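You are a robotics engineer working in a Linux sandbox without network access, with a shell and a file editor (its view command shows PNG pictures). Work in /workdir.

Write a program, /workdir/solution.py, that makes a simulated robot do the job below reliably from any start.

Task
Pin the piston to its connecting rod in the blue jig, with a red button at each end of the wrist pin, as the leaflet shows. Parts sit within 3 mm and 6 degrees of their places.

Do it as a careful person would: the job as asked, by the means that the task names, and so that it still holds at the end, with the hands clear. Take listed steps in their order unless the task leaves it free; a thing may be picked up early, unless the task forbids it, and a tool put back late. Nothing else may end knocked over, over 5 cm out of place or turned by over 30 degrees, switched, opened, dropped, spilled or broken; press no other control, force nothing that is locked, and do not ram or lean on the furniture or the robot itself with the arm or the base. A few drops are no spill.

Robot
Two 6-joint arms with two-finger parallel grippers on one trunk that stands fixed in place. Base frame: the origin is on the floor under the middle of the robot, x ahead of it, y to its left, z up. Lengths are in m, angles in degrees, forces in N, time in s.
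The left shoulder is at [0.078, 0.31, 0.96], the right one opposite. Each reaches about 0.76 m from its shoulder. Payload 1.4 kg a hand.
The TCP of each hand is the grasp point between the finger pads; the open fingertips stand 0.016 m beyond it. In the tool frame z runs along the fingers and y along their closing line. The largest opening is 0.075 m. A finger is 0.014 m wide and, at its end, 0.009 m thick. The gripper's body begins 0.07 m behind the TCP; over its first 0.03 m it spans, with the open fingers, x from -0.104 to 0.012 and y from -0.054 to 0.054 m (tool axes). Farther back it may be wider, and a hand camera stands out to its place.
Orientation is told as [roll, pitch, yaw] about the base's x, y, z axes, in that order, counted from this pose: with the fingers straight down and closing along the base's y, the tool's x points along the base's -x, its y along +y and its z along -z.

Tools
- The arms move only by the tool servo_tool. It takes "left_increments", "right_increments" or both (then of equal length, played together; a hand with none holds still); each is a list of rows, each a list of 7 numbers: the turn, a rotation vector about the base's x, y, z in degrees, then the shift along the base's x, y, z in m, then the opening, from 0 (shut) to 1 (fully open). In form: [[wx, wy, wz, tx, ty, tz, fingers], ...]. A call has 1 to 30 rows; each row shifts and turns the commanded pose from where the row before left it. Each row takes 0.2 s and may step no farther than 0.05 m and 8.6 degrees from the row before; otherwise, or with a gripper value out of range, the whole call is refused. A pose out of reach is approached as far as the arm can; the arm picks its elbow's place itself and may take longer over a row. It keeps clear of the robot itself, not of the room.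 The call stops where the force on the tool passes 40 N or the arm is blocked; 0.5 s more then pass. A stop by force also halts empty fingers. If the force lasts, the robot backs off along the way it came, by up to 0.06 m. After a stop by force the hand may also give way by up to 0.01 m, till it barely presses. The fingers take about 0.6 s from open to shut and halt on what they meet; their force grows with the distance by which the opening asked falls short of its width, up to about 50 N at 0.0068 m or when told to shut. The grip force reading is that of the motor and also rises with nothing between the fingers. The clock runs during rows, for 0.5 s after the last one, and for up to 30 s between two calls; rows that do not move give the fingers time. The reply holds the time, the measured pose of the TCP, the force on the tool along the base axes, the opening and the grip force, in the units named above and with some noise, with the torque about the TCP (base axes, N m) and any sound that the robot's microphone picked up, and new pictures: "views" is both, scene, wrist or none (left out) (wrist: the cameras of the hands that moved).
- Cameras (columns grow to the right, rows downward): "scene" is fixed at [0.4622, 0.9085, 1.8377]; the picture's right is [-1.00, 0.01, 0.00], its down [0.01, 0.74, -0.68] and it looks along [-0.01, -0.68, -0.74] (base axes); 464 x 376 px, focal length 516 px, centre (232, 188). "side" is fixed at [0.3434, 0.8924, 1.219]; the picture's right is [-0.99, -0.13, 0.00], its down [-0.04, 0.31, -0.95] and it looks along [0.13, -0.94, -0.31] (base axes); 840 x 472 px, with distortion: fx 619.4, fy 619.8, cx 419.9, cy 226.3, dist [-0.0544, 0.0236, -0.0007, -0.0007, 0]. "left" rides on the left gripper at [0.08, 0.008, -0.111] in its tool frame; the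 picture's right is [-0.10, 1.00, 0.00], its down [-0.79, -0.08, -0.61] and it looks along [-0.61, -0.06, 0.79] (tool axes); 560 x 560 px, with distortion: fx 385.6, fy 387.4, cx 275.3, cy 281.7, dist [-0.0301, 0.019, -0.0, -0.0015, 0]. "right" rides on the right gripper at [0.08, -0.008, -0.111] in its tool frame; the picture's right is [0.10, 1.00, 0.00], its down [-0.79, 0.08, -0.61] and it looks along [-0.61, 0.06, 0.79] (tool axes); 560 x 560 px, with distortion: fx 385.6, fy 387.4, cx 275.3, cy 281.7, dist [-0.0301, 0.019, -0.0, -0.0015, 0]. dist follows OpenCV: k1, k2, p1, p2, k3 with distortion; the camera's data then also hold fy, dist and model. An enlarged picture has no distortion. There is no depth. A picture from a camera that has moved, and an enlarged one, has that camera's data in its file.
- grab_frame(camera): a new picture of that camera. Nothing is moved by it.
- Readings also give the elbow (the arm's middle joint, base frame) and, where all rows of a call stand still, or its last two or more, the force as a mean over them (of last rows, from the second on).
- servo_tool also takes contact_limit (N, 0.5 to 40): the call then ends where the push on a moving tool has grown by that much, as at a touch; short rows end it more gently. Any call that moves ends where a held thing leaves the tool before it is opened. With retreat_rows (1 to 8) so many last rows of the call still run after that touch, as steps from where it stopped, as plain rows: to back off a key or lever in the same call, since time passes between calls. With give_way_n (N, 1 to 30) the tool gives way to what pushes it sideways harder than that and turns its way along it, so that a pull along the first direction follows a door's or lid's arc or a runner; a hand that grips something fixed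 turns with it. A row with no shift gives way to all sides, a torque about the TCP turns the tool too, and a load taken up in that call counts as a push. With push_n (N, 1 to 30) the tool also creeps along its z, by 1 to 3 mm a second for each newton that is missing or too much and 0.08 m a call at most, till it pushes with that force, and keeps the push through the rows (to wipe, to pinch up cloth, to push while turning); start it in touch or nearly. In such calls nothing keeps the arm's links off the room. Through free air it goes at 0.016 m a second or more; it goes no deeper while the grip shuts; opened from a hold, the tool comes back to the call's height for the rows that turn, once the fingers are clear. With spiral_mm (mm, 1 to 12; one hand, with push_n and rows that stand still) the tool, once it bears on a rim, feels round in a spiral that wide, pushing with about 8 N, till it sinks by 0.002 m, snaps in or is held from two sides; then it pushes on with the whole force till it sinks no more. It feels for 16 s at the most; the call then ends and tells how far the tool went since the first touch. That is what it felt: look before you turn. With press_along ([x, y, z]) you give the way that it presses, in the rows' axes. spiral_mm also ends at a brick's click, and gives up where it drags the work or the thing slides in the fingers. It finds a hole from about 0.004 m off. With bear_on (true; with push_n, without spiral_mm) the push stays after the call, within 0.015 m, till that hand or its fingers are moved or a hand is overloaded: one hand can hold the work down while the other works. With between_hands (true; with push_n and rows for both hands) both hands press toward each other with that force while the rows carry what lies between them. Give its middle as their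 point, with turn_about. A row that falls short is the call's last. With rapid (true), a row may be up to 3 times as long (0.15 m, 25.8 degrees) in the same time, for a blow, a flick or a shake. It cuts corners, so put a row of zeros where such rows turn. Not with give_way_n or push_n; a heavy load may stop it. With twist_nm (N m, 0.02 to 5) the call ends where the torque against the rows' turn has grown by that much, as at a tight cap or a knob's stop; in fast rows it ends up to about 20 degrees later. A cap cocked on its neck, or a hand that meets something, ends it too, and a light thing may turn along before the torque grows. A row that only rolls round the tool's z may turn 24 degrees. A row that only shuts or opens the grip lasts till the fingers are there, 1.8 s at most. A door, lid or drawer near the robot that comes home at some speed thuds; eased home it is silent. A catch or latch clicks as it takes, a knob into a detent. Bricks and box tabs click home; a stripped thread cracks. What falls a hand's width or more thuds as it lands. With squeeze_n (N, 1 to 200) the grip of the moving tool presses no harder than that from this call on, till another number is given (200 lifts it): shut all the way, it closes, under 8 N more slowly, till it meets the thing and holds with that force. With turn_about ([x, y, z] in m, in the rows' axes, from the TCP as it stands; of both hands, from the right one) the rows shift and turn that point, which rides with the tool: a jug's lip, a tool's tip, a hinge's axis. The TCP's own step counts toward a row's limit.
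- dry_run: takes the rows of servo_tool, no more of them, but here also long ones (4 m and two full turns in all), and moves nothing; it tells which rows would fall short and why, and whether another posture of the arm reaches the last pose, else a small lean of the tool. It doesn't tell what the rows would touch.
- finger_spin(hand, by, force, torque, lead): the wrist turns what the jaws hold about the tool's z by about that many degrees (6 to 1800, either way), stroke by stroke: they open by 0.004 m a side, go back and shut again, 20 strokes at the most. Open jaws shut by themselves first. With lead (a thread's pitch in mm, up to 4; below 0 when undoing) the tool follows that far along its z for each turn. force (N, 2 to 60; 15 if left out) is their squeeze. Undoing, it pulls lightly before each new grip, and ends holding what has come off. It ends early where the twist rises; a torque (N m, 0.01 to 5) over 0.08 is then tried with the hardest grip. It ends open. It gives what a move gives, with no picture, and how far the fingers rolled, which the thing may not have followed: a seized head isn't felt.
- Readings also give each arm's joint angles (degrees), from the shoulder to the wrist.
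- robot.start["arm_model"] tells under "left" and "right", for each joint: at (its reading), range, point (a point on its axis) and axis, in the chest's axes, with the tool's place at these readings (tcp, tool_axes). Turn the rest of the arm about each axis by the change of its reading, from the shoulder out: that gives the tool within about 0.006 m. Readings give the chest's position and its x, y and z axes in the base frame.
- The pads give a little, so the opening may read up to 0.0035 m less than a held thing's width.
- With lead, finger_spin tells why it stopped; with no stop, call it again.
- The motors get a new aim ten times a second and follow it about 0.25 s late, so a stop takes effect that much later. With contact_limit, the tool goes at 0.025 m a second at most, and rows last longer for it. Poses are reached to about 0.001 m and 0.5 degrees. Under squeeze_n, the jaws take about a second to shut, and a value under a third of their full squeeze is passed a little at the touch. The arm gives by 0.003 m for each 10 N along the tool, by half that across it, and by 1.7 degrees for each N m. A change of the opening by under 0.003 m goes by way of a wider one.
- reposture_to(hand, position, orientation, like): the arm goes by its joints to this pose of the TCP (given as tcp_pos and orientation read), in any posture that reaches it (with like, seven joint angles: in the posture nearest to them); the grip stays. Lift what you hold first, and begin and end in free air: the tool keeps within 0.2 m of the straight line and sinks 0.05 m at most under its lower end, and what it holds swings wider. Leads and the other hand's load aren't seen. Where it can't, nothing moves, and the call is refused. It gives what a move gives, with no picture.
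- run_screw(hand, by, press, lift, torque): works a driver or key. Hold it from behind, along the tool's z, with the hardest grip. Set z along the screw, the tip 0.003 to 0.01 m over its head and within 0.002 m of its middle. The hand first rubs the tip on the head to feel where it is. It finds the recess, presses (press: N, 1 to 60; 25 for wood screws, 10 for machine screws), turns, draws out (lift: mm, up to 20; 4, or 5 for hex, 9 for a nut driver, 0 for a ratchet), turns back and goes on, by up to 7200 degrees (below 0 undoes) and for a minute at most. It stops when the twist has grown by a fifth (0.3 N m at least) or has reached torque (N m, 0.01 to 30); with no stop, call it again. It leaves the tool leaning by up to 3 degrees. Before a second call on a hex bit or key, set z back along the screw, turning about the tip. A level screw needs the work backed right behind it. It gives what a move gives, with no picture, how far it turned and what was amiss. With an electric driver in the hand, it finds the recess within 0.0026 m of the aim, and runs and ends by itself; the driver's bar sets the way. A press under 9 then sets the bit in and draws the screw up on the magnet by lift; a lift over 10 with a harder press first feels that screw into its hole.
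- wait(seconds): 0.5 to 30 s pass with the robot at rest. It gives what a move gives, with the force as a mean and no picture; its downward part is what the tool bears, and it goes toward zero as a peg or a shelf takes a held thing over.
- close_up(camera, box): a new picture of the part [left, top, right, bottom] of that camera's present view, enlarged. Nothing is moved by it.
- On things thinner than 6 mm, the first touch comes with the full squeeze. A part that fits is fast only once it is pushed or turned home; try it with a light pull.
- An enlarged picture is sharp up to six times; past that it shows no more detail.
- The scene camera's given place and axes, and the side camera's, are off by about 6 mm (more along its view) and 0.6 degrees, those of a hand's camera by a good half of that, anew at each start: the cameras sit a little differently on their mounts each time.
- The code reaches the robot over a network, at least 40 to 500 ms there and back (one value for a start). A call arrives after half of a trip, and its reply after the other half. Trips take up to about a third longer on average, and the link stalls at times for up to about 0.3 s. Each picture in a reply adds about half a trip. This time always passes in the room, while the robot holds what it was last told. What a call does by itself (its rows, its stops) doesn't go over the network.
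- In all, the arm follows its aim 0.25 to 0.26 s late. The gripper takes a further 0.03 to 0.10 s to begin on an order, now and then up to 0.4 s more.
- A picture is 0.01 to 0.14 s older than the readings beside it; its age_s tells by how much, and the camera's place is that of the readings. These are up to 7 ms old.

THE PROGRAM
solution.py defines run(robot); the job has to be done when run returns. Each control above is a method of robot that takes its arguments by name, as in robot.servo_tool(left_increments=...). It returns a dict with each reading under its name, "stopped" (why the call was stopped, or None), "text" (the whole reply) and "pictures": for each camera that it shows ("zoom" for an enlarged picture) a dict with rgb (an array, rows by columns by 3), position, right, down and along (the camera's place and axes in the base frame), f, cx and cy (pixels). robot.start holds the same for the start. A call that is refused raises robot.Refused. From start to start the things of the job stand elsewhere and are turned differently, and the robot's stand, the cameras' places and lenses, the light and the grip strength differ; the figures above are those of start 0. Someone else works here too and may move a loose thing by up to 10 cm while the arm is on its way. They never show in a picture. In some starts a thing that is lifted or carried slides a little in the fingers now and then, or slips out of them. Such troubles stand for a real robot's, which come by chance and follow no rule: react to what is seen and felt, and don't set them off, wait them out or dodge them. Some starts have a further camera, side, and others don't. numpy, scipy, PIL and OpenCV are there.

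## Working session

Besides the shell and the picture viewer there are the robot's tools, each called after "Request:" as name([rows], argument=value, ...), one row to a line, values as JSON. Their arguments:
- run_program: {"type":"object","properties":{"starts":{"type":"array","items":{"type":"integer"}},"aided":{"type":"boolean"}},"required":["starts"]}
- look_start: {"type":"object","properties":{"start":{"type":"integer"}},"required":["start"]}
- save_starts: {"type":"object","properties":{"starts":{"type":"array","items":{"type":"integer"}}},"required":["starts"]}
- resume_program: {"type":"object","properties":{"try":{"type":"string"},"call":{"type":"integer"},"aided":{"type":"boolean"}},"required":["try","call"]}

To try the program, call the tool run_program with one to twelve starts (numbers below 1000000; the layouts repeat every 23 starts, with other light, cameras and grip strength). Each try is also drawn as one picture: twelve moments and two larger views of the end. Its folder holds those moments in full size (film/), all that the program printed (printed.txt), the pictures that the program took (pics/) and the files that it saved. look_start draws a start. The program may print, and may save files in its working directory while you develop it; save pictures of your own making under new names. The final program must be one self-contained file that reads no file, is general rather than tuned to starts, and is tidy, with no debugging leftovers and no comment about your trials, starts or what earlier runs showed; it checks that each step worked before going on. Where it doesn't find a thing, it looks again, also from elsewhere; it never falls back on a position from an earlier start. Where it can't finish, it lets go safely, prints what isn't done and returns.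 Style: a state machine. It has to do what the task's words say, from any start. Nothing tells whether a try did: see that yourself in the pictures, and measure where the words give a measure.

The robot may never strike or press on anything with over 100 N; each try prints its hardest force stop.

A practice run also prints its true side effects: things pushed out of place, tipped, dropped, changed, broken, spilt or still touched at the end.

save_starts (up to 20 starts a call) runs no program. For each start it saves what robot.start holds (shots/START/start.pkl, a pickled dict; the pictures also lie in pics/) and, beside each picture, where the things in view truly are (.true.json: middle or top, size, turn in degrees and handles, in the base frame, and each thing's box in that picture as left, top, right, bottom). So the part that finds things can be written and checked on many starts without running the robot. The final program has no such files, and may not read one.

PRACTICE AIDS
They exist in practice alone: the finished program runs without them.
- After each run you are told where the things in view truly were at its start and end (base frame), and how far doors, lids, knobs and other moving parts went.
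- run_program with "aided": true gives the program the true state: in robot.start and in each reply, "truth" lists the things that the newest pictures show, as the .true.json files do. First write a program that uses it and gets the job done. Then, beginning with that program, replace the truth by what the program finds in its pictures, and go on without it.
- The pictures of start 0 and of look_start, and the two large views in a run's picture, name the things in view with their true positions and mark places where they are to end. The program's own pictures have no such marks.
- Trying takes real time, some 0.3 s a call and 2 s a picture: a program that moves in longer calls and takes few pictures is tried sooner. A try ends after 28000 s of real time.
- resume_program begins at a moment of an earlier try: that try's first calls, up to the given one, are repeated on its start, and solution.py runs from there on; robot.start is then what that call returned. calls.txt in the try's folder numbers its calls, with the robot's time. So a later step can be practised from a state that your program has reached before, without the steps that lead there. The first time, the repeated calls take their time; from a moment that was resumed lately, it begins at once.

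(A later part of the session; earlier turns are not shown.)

```bash
cd /workdir; cat src/40_kin.py src/45_arm.py
```

```text
# ---------------------------------------------------------------- kinematics

class Chain:
    """The six live joints of an arm: a turret, three parallel hinges and two crossed wrist axes."""

    def __init__(self, start, side):
        model = start['arm_model'][side]
        limits = np.radians(model['range'])
        self.live = np.flatnonzero(limits[:, 1] > limits[:, 0])
        self.limits = limits[self.live]
        chest = pose(start['chest position'], np.array(start['chest axes']).T)
        self.points = apply(chest, np.array(model['point'])[self.live])
        self.axes = unit(np.array(model['axis'])[self.live] @ chest[:3, :3].T)
        self.tool = chest @ pose(model['tcp'], square_up(np.array(model['tool_axes']).T))
        self.tool, self.points, self.axes = self.forward(-np.radians(model['at'])[self.live])
        self.axes = np.round(self.axes)
        self.points[1:, 1] = self.points[0, 1]
        self.points[4:] = self.points[5]
        self.wrist = apply(inv(self.tool), self.points[5])

    def forward(self, q):
        """The tool's pose and each joint's point and axis."""
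        T, points, axes = np.eye(4), [], []
        for point, axis, a in zip(self.points, self.axes, q):
            points.append(apply(T, point))
            axes.append(T[:3, :3] @ axis)
            R = cv2.Rodrigues(axis * a)[0]
            T = T @ pose(point - R @ point, R)
        return T @ self.tool, np.array(points), np.array(axes)

    def inverse(self, T, offsets=0.0):
        """Joint readings for one or many poses, and their margin: degrees from a limit, or steps of 2.2 mm from full stretch."""
        wrist = T[..., :3, :3] @ self.wrist + T[..., :3, 3]
        out = wrist - self.points[0]
        yaw = np.arctan2(out[..., 1], out[..., 0])
        back = Rotation.from_rotvec(-np.multiply.outer(yaw.ravel(), Z)).as_matrix().reshape(*yaw.shape, 3, 3)
        R, roll = back @ T[..., :3, :3] @ self.tool[:3, :3].T, self.axes[5]
        sign = np.cross(roll, self.axes[4])[2]
        v, u = sign * R @ roll, sign * roll @ R
        pitch = np.arctan2(-v[..., 0], -v[..., 2]) % (2 * np.pi)
        flat = (self.points - self.points[0]) @ [1j, 0, 1]
        upper, fore, hand = np.diff(flat[1:5])
        span = out[..., 2] + 1j * np.hypot(out[..., 0], out[..., 1]) - hand * np.exp(1j * pitch) - flat[1]
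        bend = np.arccos(np.clip((abs(span) ** 2 - abs(upper) ** 2 - abs(fore) ** 2) / abs(2 * upper * fore), -1, 1))
        elbow = bend + np.angle(upper / fore)
        shoulder = np.angle(span / (upper + fore * np.exp(1j * elbow)))
        q = np.stack([yaw * self.axes[0, 2], shoulder, elbow, pitch - shoulder - elbow, np.arccos(np.clip(sign * v @ roll, -1, 1)),
                      np.arctan2(-u @ np.cross(roll, Z), u[..., 2])], -1) - offsets
        room = np.minimum(q - self.limits[:, 0], self.limits[:, 1] - q).min(-1)
        room = np.degrees(np.minimum(room, np.pi / 2 - abs(q[..., 4] - np.pi / 2) - 0.25))
        return q, np.minimum(room, (abs(upper) + abs(fore) - abs(span) - 3 * MM) / (2.2 * MM))


class Joints(Node):
    """The tool's pose by the joint readings q and their unknown offsets."""

    def __init__(self, arm, parent):
        super().__init__(np.zeros(6), None, parent)
        self.q, self.forward = np.zeros(6), functools.lru_cache(maxsize=32)(arm.forward)

    @property
    def state(self):
        return self.forward(tuple(self.q + self.owner.value))

    @property
    def local(self):
        return self.state[0]

    def step(self, change):
        self.value = self.value + change

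    def towards(self, value):
        return value - self.value

    def slopes(self, points, directions):
        base = self.parent.T
        places, axes = apply(base, self.state[1]), self.state[2] @ base[:3, :3].T
        return np.cross(points, directions) @ axes.T - directions @ np.cross(axes, places).T


# ---------------------------------------------------------------- an arm

PLAY = np.radians([0.18, 0.95, 0.49, 0.5, 0.36, 0.28])  # how far the aim has to lead a joint to overcome its friction
SHAKE = np.outer(np.linspace(2.3, 0.85, 12) * (-1) ** np.arange(12), PLAY * [1, 1, -1, -1, 1, 1])  # dies away in the middle of that play
LEVERS = np.array([0.55, 0.55, 0.55, 0.4, 0.35, 0.33])  # roughly how far the hand goes for each radian
STIFFNESS = np.array([80, 80, 80, 10, 10, 10.0])  # N m per radian
SLACK = spread(1.3, 0.2)
FULL_OPENING = 75.0
DOWN = np.diag([-1.0, 1, -1])  # the tool's axes with the fingers straight down


def tool(p, course, lean):
    """A hand's pose: fingers down, then leaned (below 0: pointing ahead) and turned to a course."""
    return pose(p, turn(Z, course) @ turn(Y, lean) @ DOWN)


def camera_pose(picture):
    return pose(picture['position'], square_up(np.c_[picture['right'], picture['down'], picture['along']]))


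def string(a, b, radius, count):
    return np.c_[np.linspace(a, b, count), np.full(count, radius)]


@functools.lru_cache(maxsize=32)
def hand_balls(width):
    """Points and balls on the gripper, its camera and the wrist, in the tool frame."""
    h, balls = width / 2, []
    for z in (16, 11, 5.7, -1, -9, -18, -27, -36, -46, -54, -61):
        back, inner, outer = (np.interp(z, (-61, -46, 5.7, 16), row) for row in ((-98, -94, -33, -9), (2, 2, 0.5, 0), (26, 26, 9, 9)))
        balls += [(x, g * (h + y), z, 0) for g in (1, -1) for y in (inner, outer) for x in np.linspace(back, 6.5, 2 + int(-back / 16))]
    balls += [(x, y, -62, 7) for x in np.linspace(-92, 4, 7) for y in np.linspace(-h - 16, h + 16, 5)]
    balls += [(x, y, -85, 16) for x in np.linspace(-90, -2, 5) for y in (-40, 0, 40)]
    return np.vstack([balls, string((20, 0, -118), (70, 0, -118), 7, 5), string((88, -8, -118), (88, 8, -118), 16, 2),
                      string((-44, 0, -120), (-44, 0, -185), 34, 3)]) * MM


class Arm:
    """One arm: where its hand truly is, and how to move it despite its soft, sticky joints."""

    def __init__(self, robot, belief, side):
        self.robot, self.belief, self.side, self.chain = robot, belief, side, Chain(robot.start, side)
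        self.base = Node(pose())
        self.joints = Joints(self.chain, self.base)
        self.hand = Node(pose(), None, self.joints)
        self.camera = Node(pose(), None, self.hand)
        belief.reset(self.base, spread(2.5, 0.2))
        belief.reset(self.joints, np.diag(np.radians([0.7, 1.2, 1.8, 2, 1.8, 2]) ** 2))
        belief.reset(self.hand, SLACK)
        belief.reset(self.camera, spread(3, 0.45))
        self.held, self.bearing, self.tint, self.mount, self.samples = None, False, None, pose(), 0
        self.read(robot.start)
        self.read_picture(robot.start['pictures'][side])
        self.camera.value = self.mount
        self.aim, self.bias, self.opening = self.q, np.zeros(6), FULL_OPENING

    @property
    def q(self):
        return self.joints.q

    @property
    def touching(self):
        return abs(self.force[2] + (self.held.kind.weight if self.bearing else 0)) > 2.8 or np.linalg.norm(self.force[:2]) > 12

    def read(self, reply):
        self.width, self.force = reply[self.side + '_width'] / MM, np.array(reply[self.side + '_contact_force'])
        self.leaning = any(self.side in line and 'leant' in line for line in reply.get('text', '').splitlines())
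        self.hand.shape = hand_shape(round(2 * self.width) / 2)
        self.fresh, self.free = True, False
        R = Rotation.from_euler('xyz', reply[self.side + '_orientation'], degrees=True).as_matrix()
        self.arrive(self.chain.inverse(pose(reply[self.side + '_tcp_pos'], R @ DOWN))[0])

    def read_picture(self, picture):
        """The camera's place in a picture tells the joints' positions with less noise than the readings do."""
        camera = camera_pose(picture)
        if self.fresh:
            self.fresh, self.samples = False, self.samples + 1
            self.mount = moved(self.mount, gap(self.mount, inv(self.chain.forward(self.q)[0]) @ camera) / self.samples)
        q = self.chain.inverse(camera @ inv(self.mount))[0]
        self.learn(self.q - q)
        self.arrive(q)

    def learn(self, miss):
        """Let the aim lead the joints by more where they have stayed short of it in free air."""
        if self.free:
            excess = self.bias + 0.8 * miss
            self.bias = np.clip(excess, -0.008, 0.008)
            self.aim = self.aim - (excess - self.bias)

    def arrive(self, q):
        """The farther the joints have gone, the less is known of how the arm and its load hang."""
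        keep, self.joints.q = np.exp(-abs(q - self.q).sum() / 0.5), q
        self.hand.value = moved(pose(), keep * gap(pose(), self.hand.value))
        load = 1 + self.held.kind.weight / 2 if self.held else 1
        self.belief.loosen(self.hand, (1 - keep ** 2) * load * SLACK + spread(0.15, 0.025), keep)
        self.belief.loosen(self.joints, (1 - keep ** 2) * np.radians(0.06) ** 2 * np.eye(6))
        self.belief.loosen(self.camera, spread(0.03, 0.005))
        if self.held:
            self.belief.loosen(self.held, (1 - keep ** 2) * hinged(spread([2, 0.1, 2], [0.4, 2, 0.4]), self.held.value[:3, 3]))

    def solve(self, T):
        """The joint readings that put the hand at T, and their margin (degrees)."""
        return self.chain.inverse(inv(self.base.T) @ T @ inv(self.hand.value), self.joints.value)

    def pose_at(self, q):
        return self.base.T @ self.chain.forward(q + self.joints.value)[0] @ self.hand.value

    def link_balls(self, q):
        points = apply(self.base.T, self.chain.forward(q + self.joints.value)[1])
        return np.vstack([string(points[1], points[2], 0.05, 5)[1:], string(points[2], points[3], 0.045, 6), string(points[3], points[4], 0.042, 3)])

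    def balls(self, q, width=None):
        balls = hand_balls(round(self.width if width is None else width))
        return np.vstack([np.c_[apply(self.pose_at(q), balls[:, :3]), balls[:, 3]], self.link_balls(q)])

    def give(self, q, force, point):
        """How far the aim has to lead the joints to exert a force at a point of the tool frame."""
        T, points, axes = self.chain.forward(q + self.joints.value)
        return np.cross(axes, apply(T, point) - points) @ force / STIFFNESS

    def lead(self, q):
        """The lead at which the joints would rest at q without friction."""
        if not self.bearing:
            return self.bias
        return self.bias + self.give(q, self.held.kind.weight * Z, apply(self.held.value, self.held.kind.balance))

    def drive(self, aims, opening=None):
        self.opening = self.opening if opening is None else opening
        aims = np.clip(aims, *(self.chain.limits + np.radians([1, -1])).T)
        poses, rows = [self.chain.forward(q)[0] for q in (self.aim, *aims)], []
        for step in map(gap, poses, poses[1:]):
            parts = 1 + int(max(np.linalg.norm(step[:3]) / 0.048, np.linalg.norm(step[3:]) / 0.145))
            rows += [[*np.degrees(step[3:] / parts).tolist(), *(step[:3] / parts).tolist(), float(self.opening / FULL_OPENING)]] * parts
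        for last in range(len(rows) % 30 or 30, len(rows) + 1, 30):
            reply = self.robot.servo_tool(**{self.side + '_increments': rows[max(last - 30, 0):last]}, give_way_n=30)
            self.read(reply)
            if reply['stopped'] or 'out of reach' in reply['text']:
                self.aim = self.q + (self.bias if reply['stopped'] else self.lead(self.q))
                raise Setback(f"the {self.side} arm was stopped: {reply['stopped'] or 'out of reach'}")
        self.aim = aims[-1]

    def follow(self, stations, pace=30.0, opening=None, force=None, point=(0, 0, 0)):
        """Go smoothly through joint positions at up to pace mm a row, and shake off the joints' friction at the end.

        With a force the hand is expected to touch something, and presses on it at a point of the tool frame."""
        stations = np.array([self.q, *stations])
        marks = np.r_[0, np.cumsum(np.linalg.norm(np.diff(stations, axis=0) * LEVERS, axis=1) + 1e-9)]
        part = np.linspace(0, 1, 3 + int(1.5 * marks[-1] / (pace * MM)))
        path = np.stack([np.interp(marks[-1] * part ** 2 * (3 - 2 * part), marks, joint) for joint in stations.T], 1)
        push = 0 if force is None else self.give(path[-1], np.asarray(force, float), point)
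        way, aims = np.zeros(6), []
        for last, q in zip(path, path[1:]):
            way = np.clip(way + (q - last) / np.radians(0.3), -1, 1)
            aims.append(q + self.lead(q) + way * PLAY)
        rest = path[-1] + self.lead(path[-1]) + push
        self.drive([*aims, *(rest + SHAKE), rest], opening)
        miss = path[-1] - self.q
        if self.leaning or force is None and self.touching and np.linalg.norm(miss * LEVERS) > 0.025:
            self.drive(aims[len(aims) // 2:][::-1])
            raise Setback(f'the {self.side} arm has met something')
        self.free = force is None and not self.touching
        self.learn(miss)

    def nudge(self, T, force=None, point=(0, 0, 0)):
        """A short, exact move of the hand to T."""
        q, margin = self.solve(T)
        if margin < 0:
            raise Setback(f'the {self.side} arm cannot reach its aim')
        self.follow([q], 8, force=force, point=point)

    def press(self, force, point=(0, 0, 0)):
        """Exert a force from where the hand stands."""
        self.follow([self.q], force=force, point=point)

    def set_fingers(self, width):
        """Work the fingers while the arm stays as it is."""
        self.drive([self.q + self.lead(self.q) + 0.03 * (-1) ** k * PLAY for k in range(8)], width)
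```

```bash
cd /workdir; cat src/60_plan.py
```

```text
# ---------------------------------------------------------------- grips and routes

class Grip:
    """The hand's pose in a thing's frame, and the thing's width between the fingers (mm)."""

    def __init__(self, T, width, cost=0.0):
        self.T, self.width, self.cost = T, width, cost
        self.opening = min(round(width + 16), FULL_OPENING)


def pinch(contact, closing, pointing, depth, width, cost):
    """The grip whose fingertips reach depth beyond a point midway between the pads."""
    return Grip(pose((contact + (depth - 16) * pointing) * MM, np.c_[np.cross(closing, pointing), closing, pointing]), width, cost)


def fan(contact, closing, depth, width, slants, cost=0.0):
    """Grips from above, slanted about the closing line, with the hand either way round."""
    return [pinch(np.array(contact), g * closing, turn(closing, a) @ -Z, depth, width, cost + (a / 60) ** 2) for a in slants for g in (1, -1)]


def plug_grips(lowest):
    """Grips on a round part that leave it free below the level lowest."""
    grips = []
    for a in (0, 15, 25, 35, 45, 55, 65, 75, 90):
        s, c = np.sin(np.radians(a)), np.cos(np.radians(a))
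        depth = np.clip(7 * c / max(s, 0.1), 6, 12)
        grips += fan((0, 0, lowest + depth * c + 7 * s), Y, depth, 23.3, [a])
    return grips


def slants(most):
    return np.arange(-most, most + 1, 10)


def encloses(kind, grip):
    """Whether the hand fits round the thing."""
    balls = hand_balls(round(grip.width + 5))
    return (kind.shape.distance(apply(grip.T, balls[:, :3])) > balls[:, 3] - 0.5 * MM).all()


GRIPS = {BUTTON: plug_grips(-1.5), PIN: plug_grips(11),
         PISTON: fan((-9.5, 0, 26), X, 12, 57.4, slants(60)) + fan((2, 0, 43), Y, 7, 38.2, range(-40, 71, 10), 2),
         ROD: fan((90, 0, 2), Y, 8, 24.7, slants(50)) + fan((70, 0, 2), Y, 8, 23, slants(50), 2)
         + fan((149.2, -42, 4.5), X, 7, 49.6, range(0, 61, 10), 3) + fan((149.2, 42, 4.5), X, 7, 49.6, range(0, -61, -10), 3)}
LYING = [(turn(Y, 90), yaws(180, 30), 4)]
PARKING = {BUTTON: [(FLAT, [0], 0), (turn(Y, 15), yaws(360, 45), 2)] + LYING, PIN: [(FLAT, [0], 0)] + LYING,
           PISTON: [(turn(X, roll), yaws(360, 30), roll > 0) for roll in (0, 65, 90, 115)], ROD: [(FLAT, yaws(360, 20), 0)]}
HOVER = 0.05


def nearest(kind, T, goal):
    """The pose that looks the same as goal and is turned least from T."""
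    if len(kind.twins) > 2:
        return pose(goal[:3, 3], swing(T[:3, 2], np.sign(T[:3, 2] @ goal[:3, 2]) * goal[:3, 2]) @ T[:3, :3])
    return max(goal @ kind.twins, key=lambda twin: np.trace(twin.T[:3, :3] @ T[:3, :3]))


def backed(T, distance):
    """A hand's pose drawn back and up."""
    return moved(T, distance * unit(Z - T[:3, 2]))


def overlap(balls, others):
    """The least distance between two sets of balls."""
    return (cdist(balls[:, :3], others[:, :3]) - balls[:, 3:] - others[:, 3]).min()


class Planner:
    """Chooses grips, places to change grip, places to look from and ways between them."""

    def __init__(self, world):
        self.world = world

    def clearance(self, balls, skip=()):
        """How far the balls stay from the table and from what stands on it."""
        points, radii = balls[:, :3], balls[:, 3]
        least = (np.minimum(points[:, 2] - TABLE + 0.002, self.world.ground.distance(points)) - radii).min()
        for thing in self.world.things:
            near = np.linalg.norm(points - apply(thing.T, thing.shape.middle), axis=1) - radii < thing.shape.radius + min(least, 0.04)
            if near.any() and thing not in skip:
                least = min(least, (thing.distance(points[near]) - radii[near]).min())
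        return least

    def bulk(self, arm, q):
        """Balls on the arm and on what it holds."""
        if arm.held is None:
            return arm.balls(q)
        corners = arm.held.shape.corners
        corners = apply(arm.pose_at(q) @ arm.held.value, corners[::1 + len(corners) // 70])
        return np.vstack([np.c_[corners, np.zeros(len(corners))], arm.balls(q)])

    # ------------------------------------------------------------ from grip to grip

    def parking(self, thing):
        """Poses on bare table in which the thing could be put down, with their costs."""
        kind, ground = thing.kind, self.world.ground
        free = ground.bare & ground.open & ~ground.footprints([t for t in self.world.things if t is not thing])
        room = ndimage.distance_transform_edt(np.pad(free, 1))[1:-1, 1:-1] * CELL
        cells, spots = lattice(*REGION, CELL, TABLE), []
        ease = np.minimum(room.ravel() - min(kind.shape.radius, 0.06), 0.06) - 0.1 * abs(cells[:, 0] - 0.42) - 0.03 * abs(cells[:, 1])
        ease[(room.ravel() < min(kind.shape.radius, 0.045) + 0.02) | (cells[:, 0] > 0.66)] = -np.inf
        while len(spots) < 14 and ease.max() > -np.inf:
            spots.append(cells[ease.argmax()])
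            ease[np.linalg.norm(cells - spots[-1], axis=1) < 0.07] = -np.inf
        stops, corners = [], kind.shape.corners[::1 + len(kind.shape.corners) // 60]
        for spot, (rest, turns, cost) in itertools.product(spots, PARKING[kind]):
            for yaw in turns:
                R = turn(Z, yaw) @ rest
                T = pose(spot - R @ kind.shape.middle * [1, 1, 0] + kind.height(R) * Z, R)
                margin = ground.read(room, apply(T, corners)).min()
                if margin > 0.018:
                    stops.append((T, cost + 60 * max(0.05 - margin, 0)))
        return stops

    def cramp(self, arm, thing, T, width, shifts):
        """The cost of having the hand at T and at some shifts from it, for want of room."""
        q, margins = arm.solve(np.array([backed(T, HOVER), backed(T, 0.02)] + [moved(T, shift) for shift in shifts]))
        if margins.min() < 2:
            return np.inf
        least = min(self.clearance(arm.balls(joints, width), [thing]) - spare for joints, spare in zip(q, [0.008, 0.003] + [0] * len(shifts)))
        return np.inf if least < -0.002 else 6 * ramp(least, 0.008, -0.002) ** 2

    def route(self, thing, goal, entry, shunned=()):
        """The easiest legs (arm, grip, pose taken at, pose left at) that bring a thing to its goal.

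        It comes in from the shift entry. If an arm holds it, the first leg keeps that grip."""
        arms, kind, grips = self.world.arms, thing.kind, [grip for grip in GRIPS[thing.kind] if encloses(thing.kind, grip)]
        holder = next((arm for arm in arms if arm.held is thing), None)
        if holder:
            grips.append(Grip(inv(thing.value), holder.width))
        poses, fees = (np.array(column) for column in zip((thing.T, 0), (goal, 0), *self.parking(thing)))
        hands = kind.twins @ np.array([grip.T for grip in grips])[:, None]
        margins = np.array([[arm.solve(T @ hands)[1] for arm in arms] for T in poses])
        slope = (poses[:, None, None, 2] * hands[..., 2]).sum(-1)
        costs = 4 * ramp(margins, 20, 3) ** 2 + np.array([grip.cost for grip in grips])[:, None] + fees[:, None, None, None]
        costs[(margins < 3) | (slope[:, None] > -0.3)] = np.inf
        checked = np.zeros(costs.shape, bool)
        if holder:
            costs[:, :, -1] += np.where(np.array(arms) == holder, 0, np.inf)[:, None]
            costs[0], checked[0] = np.inf, True
            costs[0, arms.index(holder), -1, 0] = 0
        for arm, T in shunned:
            costs[0, arms.index(arm)] += 4 * (np.abs(thing.T @ hands - T).max((2, 3)) < 0.2)
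        best = costs.min(3).reshape(len(poses), -1)
        for _ in range(3000):
            legs = self.cheapest(best, bool(holder))
            visits = [(stop, *divmod(hold, len(grips))) for start, end, hold in legs for stop in (start, end)]
            visits = [(*visit, costs[visit].argmin()) for visit in visits]
            fresh = [visit for visit in visits if not checked[visit]]
            if not fresh:
                return [(arms[a], grips[g], poses[i] @ kind.twins[k], poses[j] @ kind.twins[m])
                        for (i, a, g, k), (j, _, _, m) in zip(visits[::2], visits[1::2])]
            for visit in fresh:
                stop, a, g, k = visit
                width, shifts = (grips[g].width + 10, [entry, 0 * Z]) if stop == 1 else (grips[g].opening, [0 * Z])
                costs[visit] += self.cramp(arms[a], thing, poses[stop] @ hands[g, k], width, shifts)
                checked[visit], best[stop, a * len(grips) + g] = True, costs[stop, a, g].min()
        raise Setback(f'no way was found to bring the {kind.name} to its place')

    @staticmethod
    def cheapest(costs, held):
        """Legs (from stop, to stop, hold) from stop 0 to stop 1, given the cost of each hold at each stop."""
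        reached, history, totals = np.r_[0, np.full(len(costs) - 1, np.inf)], [], []
        for _ in range(5):
            taking = reached[:, None] + costs
            leaving = taking.min(0) + costs + 6
            history.append((taking, leaving))
            reached = leaving.min(1)
            totals.append(reached[1])
            reached[:2] = np.inf
            if min(totals) < reached.min(initial=np.inf) + 6:
                break
        if min(totals) == np.inf:
            raise Setback('no grip that is within reach leads to the jig')
        legs, end = [], 1
        for taking, leaving in history[np.argmin(totals)::-1]:
            hold = leaving[end].argmin()
            legs.insert(0, (taking[:, hold].argmin(), end, hold))
            end = legs[0][0]
        return legs

    # ------------------------------------------------------------ from place to place

    def way(self, arm, goal):
        """Joint positions that lead to goal, and by how much they fall short of the room wanted."""
        other, ends, options = self.world.other(arm), np.array([arm.q, goal]), [[goal]]
        poses = [arm.pose_at(q) for q in ends]
        tucked = arm.solve(stance(arm, *REST))[0] * [0, 1, 1, 1, 1, 0]
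        for rise in (0.03, 0.07, 0.12, 0.18):
            top = max(T[2, 3] for T in poses) + rise - 0.03
            raised, margins = arm.solve(np.array([moved(T, np.clip(top - T[2, 3], rise / 2, 0.16) * Z) for T in poses]))
            first, last = np.where(margins[:, None] > 2, raised, ends)
            options += [[first, last, goal], [first, *(tucked + q * [1, 0, 0, 0, 0, 0] for q in ends), last, goal]]
        blocker, outcomes = self.bulk(other, other.q), []

        def room(q):
            balls = self.bulk(arm, q)
            return min(self.clearance(balls, [arm.held]), overlap(balls, blocker) - 0.035)

        spare = np.array([room(arm.q), max(room(goal), 0)])
        for stations in sorted(options, key=len):
            stations, lack = np.array([arm.q, *stations]), 0.005 * (len(stations) > 3)
            path = np.vstack([np.linspace(a, b, 2 + int(abs(b - a).max() / 0.06))[1:] for a, b in zip(stations, stations[1:])])
            for q in path:
                wanted = min(0.028, *(spare - 0.003 + 0.06 * abs(q - ends).max(1)))
                lack = max(lack, wanted - room(q))
                if lack > min([0.05] + [o[1] for o in outcomes]):
                    break
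            outcomes.append((list(stations[1:]), lack))
            if lack <= 0.001 + 0.004 * (len(stations) > 4):
                break
        return min(outcomes, key=lambda outcome: outcome[1])

    def lookout(self, arm, points, busy=(), shunned=()):
        """Joint positions from which the arm's camera sees the points well, beside the other arm's busy positions."""
        other, focus = self.world.other(arm), points.mean(0)
        blockers = [self.bulk(other, q) for q in busy or [other.q]]
        screens = [Node(pose(), Balls(other.balls(q)[-62:])) for q in busy] + [Node(other.pose_at(q), other.hand.shape) for q in busy]
        screens += [thing for thing in self.world.things if thing is not other.held]
        spots = np.array(list(itertools.product(yaws(360, 15), (22, 32, 44, 58), (0.24, 0.29, 0.36, 0.45))))
        sights = np.array([turn(Z, course) @ turn(Y, dip) @ X for course, dip, _ in spots])
        poses = np.array([tool((0, 0, 0), course, dip - 70) for course, dip, _ in spots])
        eyes = focus - sights * spots[:, 2:]
        poses[:, :3, 3] = eyes - poses[:, :3, :3] @ arm.camera.value[:3, 3]
        joints, margins = arm.solve(poses)
        costs = 4 * spots[:, 2] + spots[:, 1] / 80 + ramp(margins, 15, 4) + 0.15 * abs(joints - arm.q).max(1) + np.where(margins < 4, np.inf, 0)
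        for eye in [apply(other.pose_at(q), other.camera.value[:3, 3]) for q in busy[-1:]] + list(shunned):
            costs += 2.5 * (sights @ unit(focus - eye)) ** 2
        best, choice = np.inf, None
        for i in np.argsort(costs):
            if costs[i] >= best:
                break
            balls = arm.balls(joints[i], FULL_OPENING)
            if self.clearance(balls) > 0.03 and min(overlap(balls, blocker) for blocker in blockers) > 0.09:
                line = np.linspace(eyes[i], focus, 12)[:-2]
                hidden = np.any([screen.hides(points, eyes[i], 0.0) for screen in screens], 0).mean()
                cost = costs[i] + 3 * hidden + 3 * (self.world.ground.distance(line).min() < 0.005)
                if cost < best:
                    best, choice = cost, joints[i]
        return choice
```

```bash
cd /workdir; cat src/70_job.py
```

```text
# ---------------------------------------------------------------- the job

class Step:
    """One picture of the leaflet. Lengths are in mm, from the part's final place back along its way in.

    The part's nose meets its hole at the depth mouth, shy of the jig's back stop, and the fingers open at the depth release."""

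    def __init__(self, text, kind, in_piston, height, way, nose, mouth, release, leeway, shy=0.0):
        self.text, self.kind, self.in_piston, self.way = text, kind, in_piston, way
        self.height, self.nose, self.mouth, self.release, self.shy = np.array([height, nose, mouth, release, shy]) * MM
        self.leeway = np.array(leeway) * MM


STEPS = [Step('the first button on the peg', BUTTON, False, 24, Z, 9, 8.9, 0, (5, 5, 2.2)),
         Step('the piston over that button', PISTON, False, 64.8, Z, 49.8, 18, 0, (5, 5, 3), 1.6),
         Step('the rod between the bosses', ROD, True, 0, X, 0, 36.4, 0, (2, 2, 3)),
         Step('the pin through piston and rod', PIN, True, -0.3, Z, 31.5, 81.6, 42, (5, 5, 21)),
         Step('the second button on the pin', BUTTON, True, 40.2, Z, 9, 18.6, 13.5, (5, 5, 2))]
ON_THE_EYE = 0.043  # the depth at which the pin is held up by a rod that is out of line
PATIENCE = 10  # setbacks that are borne in one step


class Job:
    """A state machine: each state is a method that returns the next one."""

    def __init__(self, robot):
        self.world = World(robot)
        self.planner = Planner(self.world)
        self.fitted, self.part, self.stuck_pin, self.arm = [], None, None, self.world.arms[0]
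        self.leg, self.origin, self.shunned, self.lookouts = None, None, [], []
        self.surveys = self.pushes = self.parkings = self.fumbles = 0
        self.setbacks = [0] * (len(STEPS) + 1)

    def run(self, state):
        while state:
            state = self.attempt(state)

    def attempt(self, state):
        try:
            return state()
        except (Setback, self.world.robot.Refused, np.linalg.LinAlgError) as trouble:
            print(f'Setback: {trouble}.')
            self.setbacks[len(self.fitted)] += 1
            if state == self.finish or max(self.setbacks) > PATIENCE + 2:
                return self.report
            return self.give_up if max(self.setbacks) >= PATIENCE else self.recover

    @property
    def step(self):
        return STEPS[len(self.fitted)]

    def place(self, step, depth=0.0):
        """Where the step's part belongs, drawn back by depth."""
        T = jig = self.world.jig.T
        if step.in_piston:
            T = nearest(PISTON, jig, self.fitted[1].T)
        return pose(apply(T, step.height * Z), (jig if step.kind is ROD else T)[:3, :3]) @ pose(depth * step.way)

    def offset(self, step, part):
        """How far the part still has to go, how far its nose is off its way, and its tilt."""
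        goal = self.place(step)
        T = inv(goal) @ nearest(step.kind, goal, part.T)
        nose = apply(T, -step.nose * step.way) + step.nose * step.way
        depth = nose @ step.way
        return depth, nose - depth * step.way, np.degrees(np.linalg.norm(rotvec(T[:3, :3])))

    def inserted(self):
        depth, aside, _ = self.offset(self.step, self.part)
        return depth < self.step.mouth + 0.003 and np.linalg.norm(aside) < 0.01

    def gauge(self, step, part, views):
        """How far a part that was let go in the bore still has to sink."""
        part.value = self.place(step)
        self.world.correct(views)
        self.world.likeliest(part, [self.place(step, depth) for depth in np.arange(0, step.mouth, 0.0015)], views)
        return self.offset(step, part)[0]

    def capped(self, views):
        """Whether a button fills the top of the bore."""
        points = apply(self.place(STEPS[-1]), ring(circle(0.007, 8), STEPS[-1].nose))
        return any(view.sample(view.colour('red'), view.project(points)).mean() > 0.6 for view in views)

    def accept(self):
        self.part.fitted = True
        self.fitted.append(self.part)
        self.parkings, self.pushes, self.shunned, self.lookouts = 0, 0, [], []

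    def route(self, part):
        step = self.step
        entry = self.place(step, step.mouth + 0.012)[:3, 3] - self.place(step, step.release)[:3, 3]
        return self.planner.route(part, self.place(step, step.release), entry, self.shunned)

    # ------------------------------------------------------------ moves and looks

    def take_stance(self, arm, spot):
        q = arm.solve(stance(arm, *spot))[0]
        if abs(arm.q - q).max() > 0.05:
            arm.follow(self.planner.way(arm, q)[0] if self.world.ground else [q], opening=FULL_OPENING)

    def go(self, arm, q, opening=None):
        """Take the arm to a joint position through free air, with the other arm out of the way."""
        other = self.world.other(arm)
        stations, lack = self.planner.way(arm, q)
        if lack > 0.004 and other.held is None:
            self.take_stance(other, REST)
            stations, lack = self.planner.way(arm, q)
        if lack > 0.025:
            raise Setback(f'the {arm.side} arm has no free way')
        arm.follow(stations, 30 if arm.held is None else 22, opening)

    def go_to(self, arm, T, opening=None):
        q, margin = arm.solve(T)
        if margin < 0:
            raise Setback(f'the {arm.side} arm cannot reach its aim')
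        self.go(arm, q, opening)

    def see(self, *views):
        self.world.doubt(self.part)
        if self.part in self.world.look(*views):
            raise Setback(f'the {self.part.kind.name} is not where it was expected')

    def post_lookout(self, busy):
        """Have the other hand's camera watch the place where the part goes in, each time from a new side."""
        step, other = self.step, self.world.other(self.arm)
        mouth = self.place(step, 0.024 if step.kind is ROD else step.mouth - step.nose)
        points = apply(mouth, np.vstack([ring(circle(0.014, 6), z) for z in (0.002, 0.012)]))
        lookout = self.planner.lookout(other, points, busy, self.lookouts[-2:])
        if lookout is not None:
            self.go(other, lookout, FULL_OPENING)
            self.lookouts.append(other.camera.p)
        self.see(*map(self.world.picture, self.world.arms))

    def close_ups(self):
        """Both hands' pictures of the place where the part goes in."""
        step = self.step
        focus, radius = (0.07, 0.13) if step.kind is ROD else (step.mouth - step.nose, 0.085)
        return [self.world.picture(arm, self.place(step, focus)[:3, 3], radius) for arm in self.world.arms]

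    def watch(self):
        self.see(*self.close_ups())
        return self.offset(self.step, self.part)

    def aim(self, depth, shy=0.0):
        """The hand's pose that has the part on its way at this depth."""
        return nearest(self.part.kind, self.part.T, self.place(self.step, depth) @ pose(shy * X)) @ inv(self.part.value)

    def advance(self, depth, force=0.0, shy=0.0):
        """Bring the part to a depth, and press it on with a force if it is held up there."""
        step, part = self.step, self.part
        way = self.place(step)[:3, :3] @ step.way
        self.arm.nudge(self.aim(depth, shy), -force * way, apply(inv(self.arm.hand.T), part.p - step.nose * way))
        return self.watch()

    def line_up(self, depth, tolerance):
        """Hold the part freely on its way at a depth."""
        step = self.step
        for _ in range(5):
            self.arm.nudge(self.aim(depth, step.shy))
            reached, aside, tilt = self.watch()
            if np.linalg.norm(aside - step.shy * X + (reached - depth) * (step.way == X)) < tolerance and tilt < 1.5:
                break

    def back_off(self, arm, distance=HOVER):
        joints, margins = arm.solve(np.array([backed(arm.hand.T, d * distance) for d in (0.4, 1)]))
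        arm.follow(joints[margins > 0] if (margins > 0).any() else [arm.q], 12)

    def rest_part(self):
        """Leave the part's weight to what lies under it."""
        self.arm.bearing = False
        self.arm.set_fingers(0)

    def let_go(self):
        arm, part = self.arm, self.part
        self.rest_part()
        T = part.T
        arm.set_fingers(min(round(arm.width) + 12, FULL_OPENING))
        arm.held = None
        self.world.set_down(part, T, spread(2, 3))
        self.back_off(arm)

    # ------------------------------------------------------------ states

    def survey(self):
        """Look over the table with both hands' cameras."""
        world, views = self.world, []
        for arm in sorted(world.arms, key=lambda arm: arm is not self.arm):
            self.take_stance(arm, REST)
        for arm in world.arms:
            for spot in SURVEYS[self.surveys % len(SURVEYS)]:
                self.take_stance(arm, spot)
                views.append(world.snapshot(arm))
            self.take_stance(arm, REST)
        self.surveys += 1
        world.take_stock(views)
        complete = sum(thing.kind.weight > 0 for thing in world.things) == len(STEPS)
        return self.choose if complete or self.surveys > 1 else self.survey

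    def choose(self):
        if len(self.fitted) == len(STEPS):
            return self.finish
        parts = [part for part in self.world.all(self.step.kind) if not part.fitted]
        self.part = max(parts, key=lambda part: abs(part.T[2, 2]), default=None)
        if self.part is None:
            raise Setback(f'no {self.step.kind.name} was found')
        return self.fetch

    def fetch(self):
        world, part = self.world, self.part
        arm, grip, planned, _ = self.route(part)[0]
        self.arm = arm
        self.go_to(arm, backed(planned @ grip.T, HOVER), grip.opening)
        for distance in (0.018, 0, 0, 0, 0):
            self.see(world.picture(arm))
            seen = nearest(part.kind, planned, part.T)
            change, miss = gap(planned, seen), gap(arm.hand.T, seen @ grip.T)
            if np.linalg.norm(change[:3]) > 0.02 or np.linalg.norm(change[3:]) > 0.25:
                raise Setback(f'the {part.kind.name} has moved')
            if (abs(miss[:3] @ arm.hand.T[:3, :3]) < np.array([1.5, 2.5, 1.5]) * MM).all():
                break
            arm.nudge(backed(seen @ grip.T, distance))
        arm.set_fingers(0)
        if abs(arm.width + 1.5 - grip.width) > 5:
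            self.shunned.append((arm, planned @ grip.T))
            arm.set_fingers(grip.opening)
            raise Setback(f'the fingers missed the {part.kind.name}')
        self.origin, self.fumbles, self.pushes = arm.hand.T, 0, 0
        world.take(arm, part, seen, grip.T)
        if part.kind is ROD and self.inserted():
            self.post_lookout([arm.q])
            return self.coax if self.stuck_pin else self.centre
        arm.follow([arm.solve(moved(arm.hand.T, d * Z))[0] for d in (0.02, HOVER)], 10)
        return self.carry

    def carry(self):
        self.see(self.world.picture(self.arm))
        legs = self.route(self.part)
        self.leg = legs[0]
        return self.park if len(legs) > 1 else self.present

    def park(self):
        """Put the part down on the table so as to take it anew."""
        arm, part, T = self.arm, self.part, self.leg[3]
        self.go_to(arm, moved(T, HOVER * Z) @ inv(part.value))
        for height in (0.015, 0.002):
            self.see(self.world.picture(arm))
            arm.nudge(moved(nearest(part.kind, part.T, T), height * Z) @ inv(part.value))
        arm.bearing = False
        arm.press(-2 * Z)
        self.let_go()
        self.parkings += 1
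        if self.parkings > 4:
            raise Setback(f'the {part.kind.name} has to be put down again and again')
        self.see(self.world.picture(arm))
        return self.fetch

    def present(self):
        """Bring the part before its place, under the eye of the other arm."""
        arm, part, step = self.arm, self.part, self.step
        twin = inv(self.place(step, step.release)) @ self.leg[3]
        hands = [self.place(step, depth) @ twin @ inv(part.value) for depth in (step.mouth + 0.016, step.release)]
        hands.insert(0, moved(hands[0], 0.025 * Z))
        busy = list(arm.solve(np.array(hands))[0])
        self.go(arm, busy[0])
        self.post_lookout(busy)
        self.watch()
        self.line_up(step.mouth + 0.012, 3 * MM)
        return self.slide if step.kind is ROD else self.enter

    def enter(self):
        """Set the part's nose into its hole."""
        step = self.step
        for force in (1.5, 2, 3, 5):
            self.line_up(step.mouth + 0.005, 1.1 * MM)
            for shy in (step.shy, 0):
                depth, aside, _ = self.advance(step.mouth - 0.001, force, shy)
                sunk, off = step.mouth - depth, np.linalg.norm(aside)
                if sunk > 2.8 * MM and off < 2.2 * MM or force > 1.5 and sunk > 1.5 * MM and off < 1.2 * MM:
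                    return self.lower
        raise Setback(f'the {step.kind.name} did not find its way in')

    def lower(self):
        step, force = self.step, 0.0
        depth = self.offset(step, self.part)[0]
        while depth > step.release + (0.003 if step.release else 0.0015):
            last, aim = depth, max(depth - 0.016, step.release)
            depth = self.advance(aim, force + (aim == step.release))[0]
            force += 2 * (last - depth < 0.003)
            if force > 8:
                if step.release and depth < step.mouth - (step.mouth - step.release) / 3:
                    break
                raise Setback(f'the {step.kind.name} is stuck')
        self.let_go()
        return self.check

    def slide(self):
        """Bring the rod's eye between the bosses."""
        self.line_up(self.step.mouth + 0.005, 1.1 * MM)
        for depth in (0.026, 0.012):
            self.line_up(depth, 3 * MM)
        return self.centre

    def centre(self):
        """Lay the rod down with its eye in line with the piston's bore."""
        for _ in range(4):
            self.arm.bearing = True
            self.line_up(0, 1.1 * MM)
            self.rest_part()
            depth, aside, _ = self.watch()
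            if np.hypot(depth, aside[1]) < 1.2 * MM:
                break
        self.let_go()
        return self.check

    def coax(self):
        """Move the rod about under the pin that stands on it, till the pin drops through its eye."""
        for shift in np.vstack([(0, 0), circle(1.8, 6), circle(3.4, 9)]) * MM:
            self.arm.nudge(moved(self.aim(0), [*shift, 0]), 0 * Z)
            if self.gauge(STEPS[3], self.stuck_pin, self.close_ups()) < ON_THE_EYE - 0.008:
                break
        self.let_go()
        self.accept()
        self.part, self.stuck_pin = self.stuck_pin, None
        return self.check

    def check(self):
        step, part, views = self.step, self.part, self.close_ups()
        if step.release:
            self.gauge(step, part, views)
        self.world.doubt(part)
        lost = part in self.world.look(*views) and not step.release
        depth, aside, tilt = self.offset(step, part)
        sits = not lost and (abs(aside + depth * step.way) < step.leeway).all() and tilt < 5
        if part.kind is PIN and self.pushes > 1 and abs(depth - ON_THE_EYE) < 0.007:
            self.stuck_pin, part.fitted = part, True
            self.fitted.pop().fitted = False
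            raise Setback('the pin stands on the rod')
        if step is STEPS[-1] and not self.capped(views):
            self.world.forget(part)
            raise Setback('no button shows at the top of the bore')
        if step.release and self.pushes < (3 if not sits else step is STEPS[-1]):
            return self.push
        if not sits:
            raise Setback(f'the {part.kind.name} does not sit right')
        self.accept()
        return self.choose

    def push(self):
        """Press the part home with the shut fingertips."""
        arm, step = self.arm, self.step
        self.pushes += 1
        arm.set_fingers(0)
        R = arm.hand.T[:3, :3]
        tip = min(np.array([(6.5, 0, 16), (-9, 0, 16)]) * MM, key=lambda corner: R[2] @ corner)

        def above(height):
            top = self.offset(step, self.part)[0] + step.nose
            return pose(self.place(step, top + height)[:3, 3] - R @ tip, R)

        for height in (0.015, 0.004):
            arm.nudge(above(height))
            self.world.correct(self.close_ups())
        arm.nudge(above(0), -3 * Z, tip)
        arm.press(-(3 + 3 * self.pushes) * Z, tip)
        arm.press((0, 0, 0))
        self.back_off(arm)
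        arm.set_fingers(FULL_OPENING / 2)
        return self.check

    def recover(self):
        """Get the hand into free air and see where the work can go on."""
        arm, part = self.arm, self.part
        if arm.held:
            arm.set_fingers(0)
            if self.stuck_pin or arm.width < 4 and self.inserted():
                self.let_go()
                return self.choose if self.stuck_pin else self.check
            if arm.width < 4:
                arm.held, arm.bearing = None, False
                self.world.forget(part)
        if arm.held:
            arm.bearing, self.fumbles = True, self.fumbles + 1
            if self.inserted():
                arm.nudge(self.aim(self.step.mouth + 0.012), 0 * Z)
            self.back_off(arm, 0.02)
            return self.carry if self.fumbles < 3 else self.put_back
        if self.world.ground and self.planner.clearance(arm.balls(arm.q)) < 0.025:
            self.back_off(arm, 0.035)
        if part in self.world.things and part.missing:
            self.world.forget(part)
        return self.choose if part in self.world.things else self.survey

    def put_back(self):
        """Return the part to where it was taken from, by touch."""
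        arm = self.arm
        self.go_to(arm, moved(self.origin, HOVER * Z))
        arm.bearing = False
        arm.nudge(moved(self.origin, 0.01 * Z), -3 * Z)
        self.let_go()
        self.shunned.append((arm, self.origin))
        self.world.forget(self.part)
        return self.survey if max(self.setbacks) < PATIENCE else self.finish

    def give_up(self):
        if self.arm.held and (self.arm.width < 4 or self.inserted()):
            self.let_go()
        return self.put_back if self.arm.held else self.finish

    def finish(self):
        """Take both hands clear of the work."""
        for arm in sorted(self.world.arms, key=lambda arm: arm is not self.arm):
            self.take_stance(arm, REST)
        return self.report

    def report(self):
        left = [step.text for step in STEPS[len(self.fitted):]]
        print('Not done: ' + '; '.join(left) + '.' if left else 'The piston is pinned to its rod, with a button at each end.')


def run(robot):
    job = Job(robot)
    job.run(job.survey)
```

```bash
cd /workdir; cat dev/wrap.py; cat dev/ed.py; cat dev/x5.py; cat dev/w1.py
```

```text
# ================================================================ development only
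import pickle, json, os, time, traceback, io
cv2.setNumThreads(1)
np.set_printoptions(precision=1, suppress=True, linewidth=200)
U6=np.array([1e3,1e3,1e3,57.3,57.3,57.3])
OPT=OPTIONS
T0=time.time()
LOG=open('log.txt','w',buffering=1)
def log(*a): print(*a,file=LOG)
class Proxy:
    all_truth=[]
    def __init__(s,robot): s.r,s.start,s.n,s.Refused,s.truth,s.t=robot,robot.start,0,robot.Refused,[],0
    def __getattr__(s,name):
        f=getattr(s.r,name)
        def call(**kw):
            s.n+=1; rep=f(**kw); s.t=rep.get('t',s.t); s.last=rep
            if rep.get('pictures') and 'truth' in rep: s.truth=s.truth[-12:]+[(s.n,t) for t in rep['truth']]; s.all_truth.append((s.n,rep['truth']))
            if rep.get('stopped') or 'sound' in rep and rep['sound']: log('   !!',s.n,rep.get('stopped'),rep.get('sound'))
            if name in ('servo_tool','wait'):
                odd=[l for l in rep['text'].split('\n') if l and not l.startswith(('t:','left_','right_','chest','left joints allow','stops so far','right joints allow','truth'))]
                if odd: log('   TEXT',s.n,' | '.join(odd)[:400])
            return rep
        return call
KINDS={k.name:k for k in (JIG,CRADLE,STRIP,PISTON,ROD,PIN,BUTTON)}
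class Pk(pickle.Pickler):
    def persistent_id(s,o):
        if isinstance(o,Proxy): return ('robot',)
        if isinstance(o,Kind): return ('kind',o.name)
        if isinstance(o,Step): return ('step',STEPS.index(o))
        if isinstance(o,Shape):
            for k in KINDS.values():
                if k.shape is o: return ('shape',k.name)
        if isinstance(o,type) and globals().get(o.__name__) is o and o.__module__==Job.__module__: return ('class',o.__name__)
        if isinstance(o,functools._lru_cache_wrapper): return ('fwd',)
class Un(pickle.Unpickler):
    def persistent_load(s,p):
        return {'robot':lambda:s.robot,'kind':lambda n:KINDS[n],'shape':lambda n:KINDS[n].shape,'class':lambda n:globals()[n],'fwd':lambda:None,'step':lambda i:STEPS[i]}[p[0]](*p[1:])
def thaw(path,robot):
    u=Un(open(path,'rb')); u.robot=robot; job,state,n=u.load()
    robot.start=pickle.load(open(os.path.dirname(path)+'/start.pkl','rb')); robot.n=n
    for a in job.world.arms: a.joints.forward=functools.lru_cache(maxsize=32)(a.chain.forward)
    fresh=Job(robot)
    for k,v in fresh.__dict__.items(): job.__dict__.setdefault(k,v)
    if isinstance(job.setbacks,int): job.setbacks=[0]*6
    for t in job.world.things: t.__dict__.setdefault('missing',False)
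    if job.world.ground: job.world.ground.__dict__.setdefault('wall',REGION[0, 1] + CELL * ((job.world.ground.bare.sum(0) > 5).argmax() - 0.5))
    for k,v in fresh.world.__dict__.items(): job.world.__dict__.setdefault(k,v)
    for a,b in zip(job.world.arms,fresh.world.arms):
        for k,v in b.__dict__.items(): a.__dict__.setdefault(k,v)
    return job,state
def overlay(view,things,extra=()):
    im=view.rgb.copy()
    for b in (*things,*extra):
        o=Outline(view,b,things,500)
        for u in np.rint(o.pixels).astype(int): im[u[1],u[0]]=(0,255,0) if b in things else (255,255,0)
    return im
def true_err(W,b):
    R=W.robot; c=apply(b.T,[{PISTON:-0.0085,ROD:0.0835}.get(b.kind,0),0,0]); ts=[np.array(x['centre']) for n,x in R.truth if n>=R.n-1 and x['name'].endswith(b.kind.name)]
    return min((c-x for x in ts),key=np.linalg.norm)*1e3 if ts else None
def wrapm(cls,name):
    def deco(f):
        old=getattr(cls,name); g=lambda s,*a,**k: f(old,s,*a,**k); g.__name__=name; setattr(cls,name,g)
    return deco
def save_views(W,views,tag=''):
    for i,v in enumerate(views): cv2.imwrite(f'v{W.robot.n:03d}_{i}{tag}.jpg',overlay(v,W.things,[a.hand for a in W.arms if a.camera is v.camera])[::-1,::-1,::-1],[1,88])
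def keep_look(W,views,tag='lk'):
    raw=[v.rgb for v in views]; mem=[v.memory for v in views]
    for v in views: v.rgb,v.memory,v.unexplained=cv2.imencode('.png',v.rgb)[1],{},None
    with open(f'{tag}_{W.robot.n:03d}.pkl','wb') as f: Pk(f).dump(((JOB,views),None,W.robot.n))
    for v,r,m in zip(views,raw,mem): v.rgb,v.memory,v.unexplained=r,m,np.ones(r.shape[:2],np.float32)
@wrapm(World,'look')
def _(old,W,*views):
    keep_look(W,views); t=time.time(); lost=old(W,*views); save_views(W,views)
    log(f'  look #{W.robot.n} {time.time()-t:.1f}s',' '.join(f'{b.kind.name[:3]}{b.quality:.2f}/{b.shown:.1f}' for b in W.things if getattr(b,'shown',0)>0.05),'LOST '+str([b.kind.name for b in lost]) if lost else '',
        *(['err',true_err(W,JOB.part)] if W.robot.truth and JOB.part else []))
    return lost
@wrapm(World,'take_stock')
def _(old,W,views):
    keep_look(W,views,'sv'); t=time.time()
    try: old(W,views)
    finally: save_views(W,views,'s')
    log(f'  stock {time.time()-t:.0f}s',*[f'{b.kind.name} {b.p*1e3} up{angle(b.T[:3,2],Z):.0f};' for b in W.things])
@wrapm(Job,'offset')
def _(old,J,step,part):
    r=old(J,step,part); log(f'    offset depth {r[0]*1e3:.1f} (mouth {step.mouth*1e3:.0f}) aside {r[1]*1e3} tilt {r[2]:.1f}'); return r
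def tell(T):
    z=T[:3,2]; return '(%.2f %.2f lean %.0f to %.0f%s)'%(T[0,3],T[1,3],angle(z,-Z),heading(z),'' if T[2,0]<0 else ' back')
@wrapm(Planner,'route')
def _(old,P,*a,**k):
    t=time.time(); legs=old(P,*a,**k); log(f'  route {time.time()-t:.1f}s',' | '.join(f'{a.side[0]} w{g.width:.0f} {tell(A@g.T)}->{tell(B@g.T)}' for a,g,A,B in legs)); return legs
@wrapm(Planner,'way')
def _(old,P,arm,q):
    t=time.time(); r=old(P,arm,q); log(f'  way {arm.side[0]} {time.time()-t:.1f}s to {tell(arm.pose_at(q))} n{len(r[0])} lack {r[1]*1e3:.0f}'); return r
@wrapm(Arm,'follow')
def _(old,A,st,*a,**k):
    T=A.pose_at(st[-1]); g0=gap(A.hand.T,T)*U6
    try: old(A,st,*a,**k)
    finally:
        g=gap(A.hand.T,T)*U6; f=k.get('force')
        log(f'  move #{A.robot.n} {A.side[0]} want {g0[:3]} left {g[:3]} {np.linalg.norm(g[3:]):.1f}d bias {np.degrees(A.bias)} F {A.force}',*(['push',np.array(f,float)] if f is not None else []),f'w{A.width:.1f}')
        DATA.write(json.dumps([A.side,A.q.tolist(),A.aim.tolist(),f is not None,A.held.kind.name if A.bearing else None,A.held.value.tolist() if A.bearing else None,A.force.tolist(),A.robot.last[A.side+'_torque']])+'\n')
DATA=open('moves.txt','w',buffering=1)
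@wrapm(Job,'attempt')
def _(old,J,state):
    R=J.world.robot; log(f'== {state.__name__} #{R.n} t={R.t:.0f} cpu={time.process_time():.0f} step {len(J.fitted)}')
    with open(f'cp_{R.n}.pkl','wb') as f: Pk(f).dump((J,state.__name__,R.n))
    if [state.__name__,len(J.fitted)]==OPT.get('stop') or max(J.setbacks)>=OPT.get('setbacks',99) or time.time()-T0>OPT.get('minutes',999)*60: return None
    return old(J,state)
_print=print
def print(*a,**k):
    if 'file' not in k: _print('  >>',*a,file=LOG)
    _print(*a,**k)
def run(robot):
    global JOB
    R=Proxy(robot)
    try:
        if OPT.get('resume'): JOB,state=thaw(OPT['resume'],R)
        else: JOB,state=Job(R),'survey'
        pickle.dump(R.start,open('start.pkl','wb'))
        if OPT.get('script'): exec(open(OPT['script']).read(),globals())
        else: JOB.run(getattr(JOB,OPT.get('state') or state))
    except Exception: log(traceback.format_exc()); _print(traceback.format_exc()[-600:])
    json.dump(R.all_truth,open('truth.json','w')); log('end',R.n,R.t,time.process_time())
def sub(p,*pairs):
    p='/workdir/'+p; s=open(p).read()
    for a,b in zip(pairs[::2],pairs[1::2]):
        assert a in s,(p,a)
        s=s.replace(a,b)
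    open(p,'w').write(s)
exec(open('/workdir/dev/off.py').read())
import re
# piston quality, right and rolled, with full and dashed rings
def dashed(k):
    old=Shape.line
    def line(s,points,normals,closed=True):
        old(s,points,normals,closed)
        if len(points)==72: s.edge_list[-1]=s.edge_list[-1][::k]
        return s
    Shape.line=line; S=piston_shape(); Shape.line=old; return S
SH={k:dashed(k) for k in (1,3,6)}
for run in sys.argv[1:]:
    d=glob.glob(f'/workdir/runs/{run}*')[0]; st=None; picks={}
    for l in open(d+'/log.txt'):
        m=re.match(r'== (\w+) #(\d+) t=(\d+) cpu=(\d+) step (\d)',l)
        if m: st,sp=m[1],int(m[5])
        elif l.startswith('  look') and sp==1 and st in('fetch','enter','carry') and os.path.exists(d+'/lk_%03d.pkl'%int(re.search(r'#(\d+)',l)[1])): picks[st]=int(re.search(r'#(\d+)',l)[1])
    for st,n in picks.items():
        J,views=thaw(f'{d}/lk_{n:03d}.pkl'); W=J.world; W.correct(views); p=J.part; s0=W.belief.save(); out=''
        for k,S in SH.items():
            p.shape=S; qs=[]
            for roll in (0,20,70):
                W.belief.restore(s0); p.value=p.value@pose(R=turn(X,roll))
                qs.append(agreement(W.belief.fit(views,[p],W.things,reaches=(5,3))))
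            out+=f' | {k}: '+' '.join(f'{q:.2f}' for q in qs)
        print(run,st,n,out,flush=True)
exec(open('/workdir/dev/v.py').read())
class Fake:
    def __init__(s,st): s.start=st
ST=load('014_start100')[0]
KINDS={k.name:k for k in (JIG,CRADLE,STRIP,PISTON,ROD,PIN,BUTTON)}
def saved(n):
    W=World(Fake(ST)); th,g=pickle.load(open(f'/workdir/dev/world_{n}.pkl','rb'))
    for name,T in th: W.add(KINDS[name],T)
    W.ground=Ground.__new__(Ground); W.ground.__dict__=g; g.setdefault('wall',REGION[0, 1] + CELL * ((g['bare'].sum(0) > 5).argmax() - 0.5))
    return W
def tell(T):
    z=T[:3,2]; return '%.0f%s'%(angle(z,-Z),'' if T[2,0]<0 else 'h')
if __name__=='__main__':
  for n in map(int,sys.argv[1:]):
    W=saved(n); P=Planner(W); J=W.jig.T; print('\n',n,n%23,J[:2,3].round(2),end='')
    B=W.all(BUTTON)
    for things,z,entry,dz in ((B[:1],24,20*Z,0),(W.all(PISTON),64.8,25*Z,0),(W.all(ROD),63.7,50*X,0),(W.all(PIN),64.5,45*Z,40),(B[1:],105,10*Z,13)):
        if not things: continue
        th=things[0]; t=time.time()
        try:
            legs=P.route(th,J@pose((z+dz)*MM*Z),J[:3,:3]@entry*MM)
            print('  ',th.kind.name[:3],'%.0fs'%(time.time()-t),' | '.join(f'{a.side[0]} w{g.width:.0f} {tell(A@g.T)}>{tell(Bp@g.T)}' for a,g,A,Bp in legs),flush=True,end=';')
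        except Setback as e: print('  ',th.kind.name,'%.1fs'%(time.time()-t),e,th.p)
        th.value=J@pose(z*MM*Z)
```

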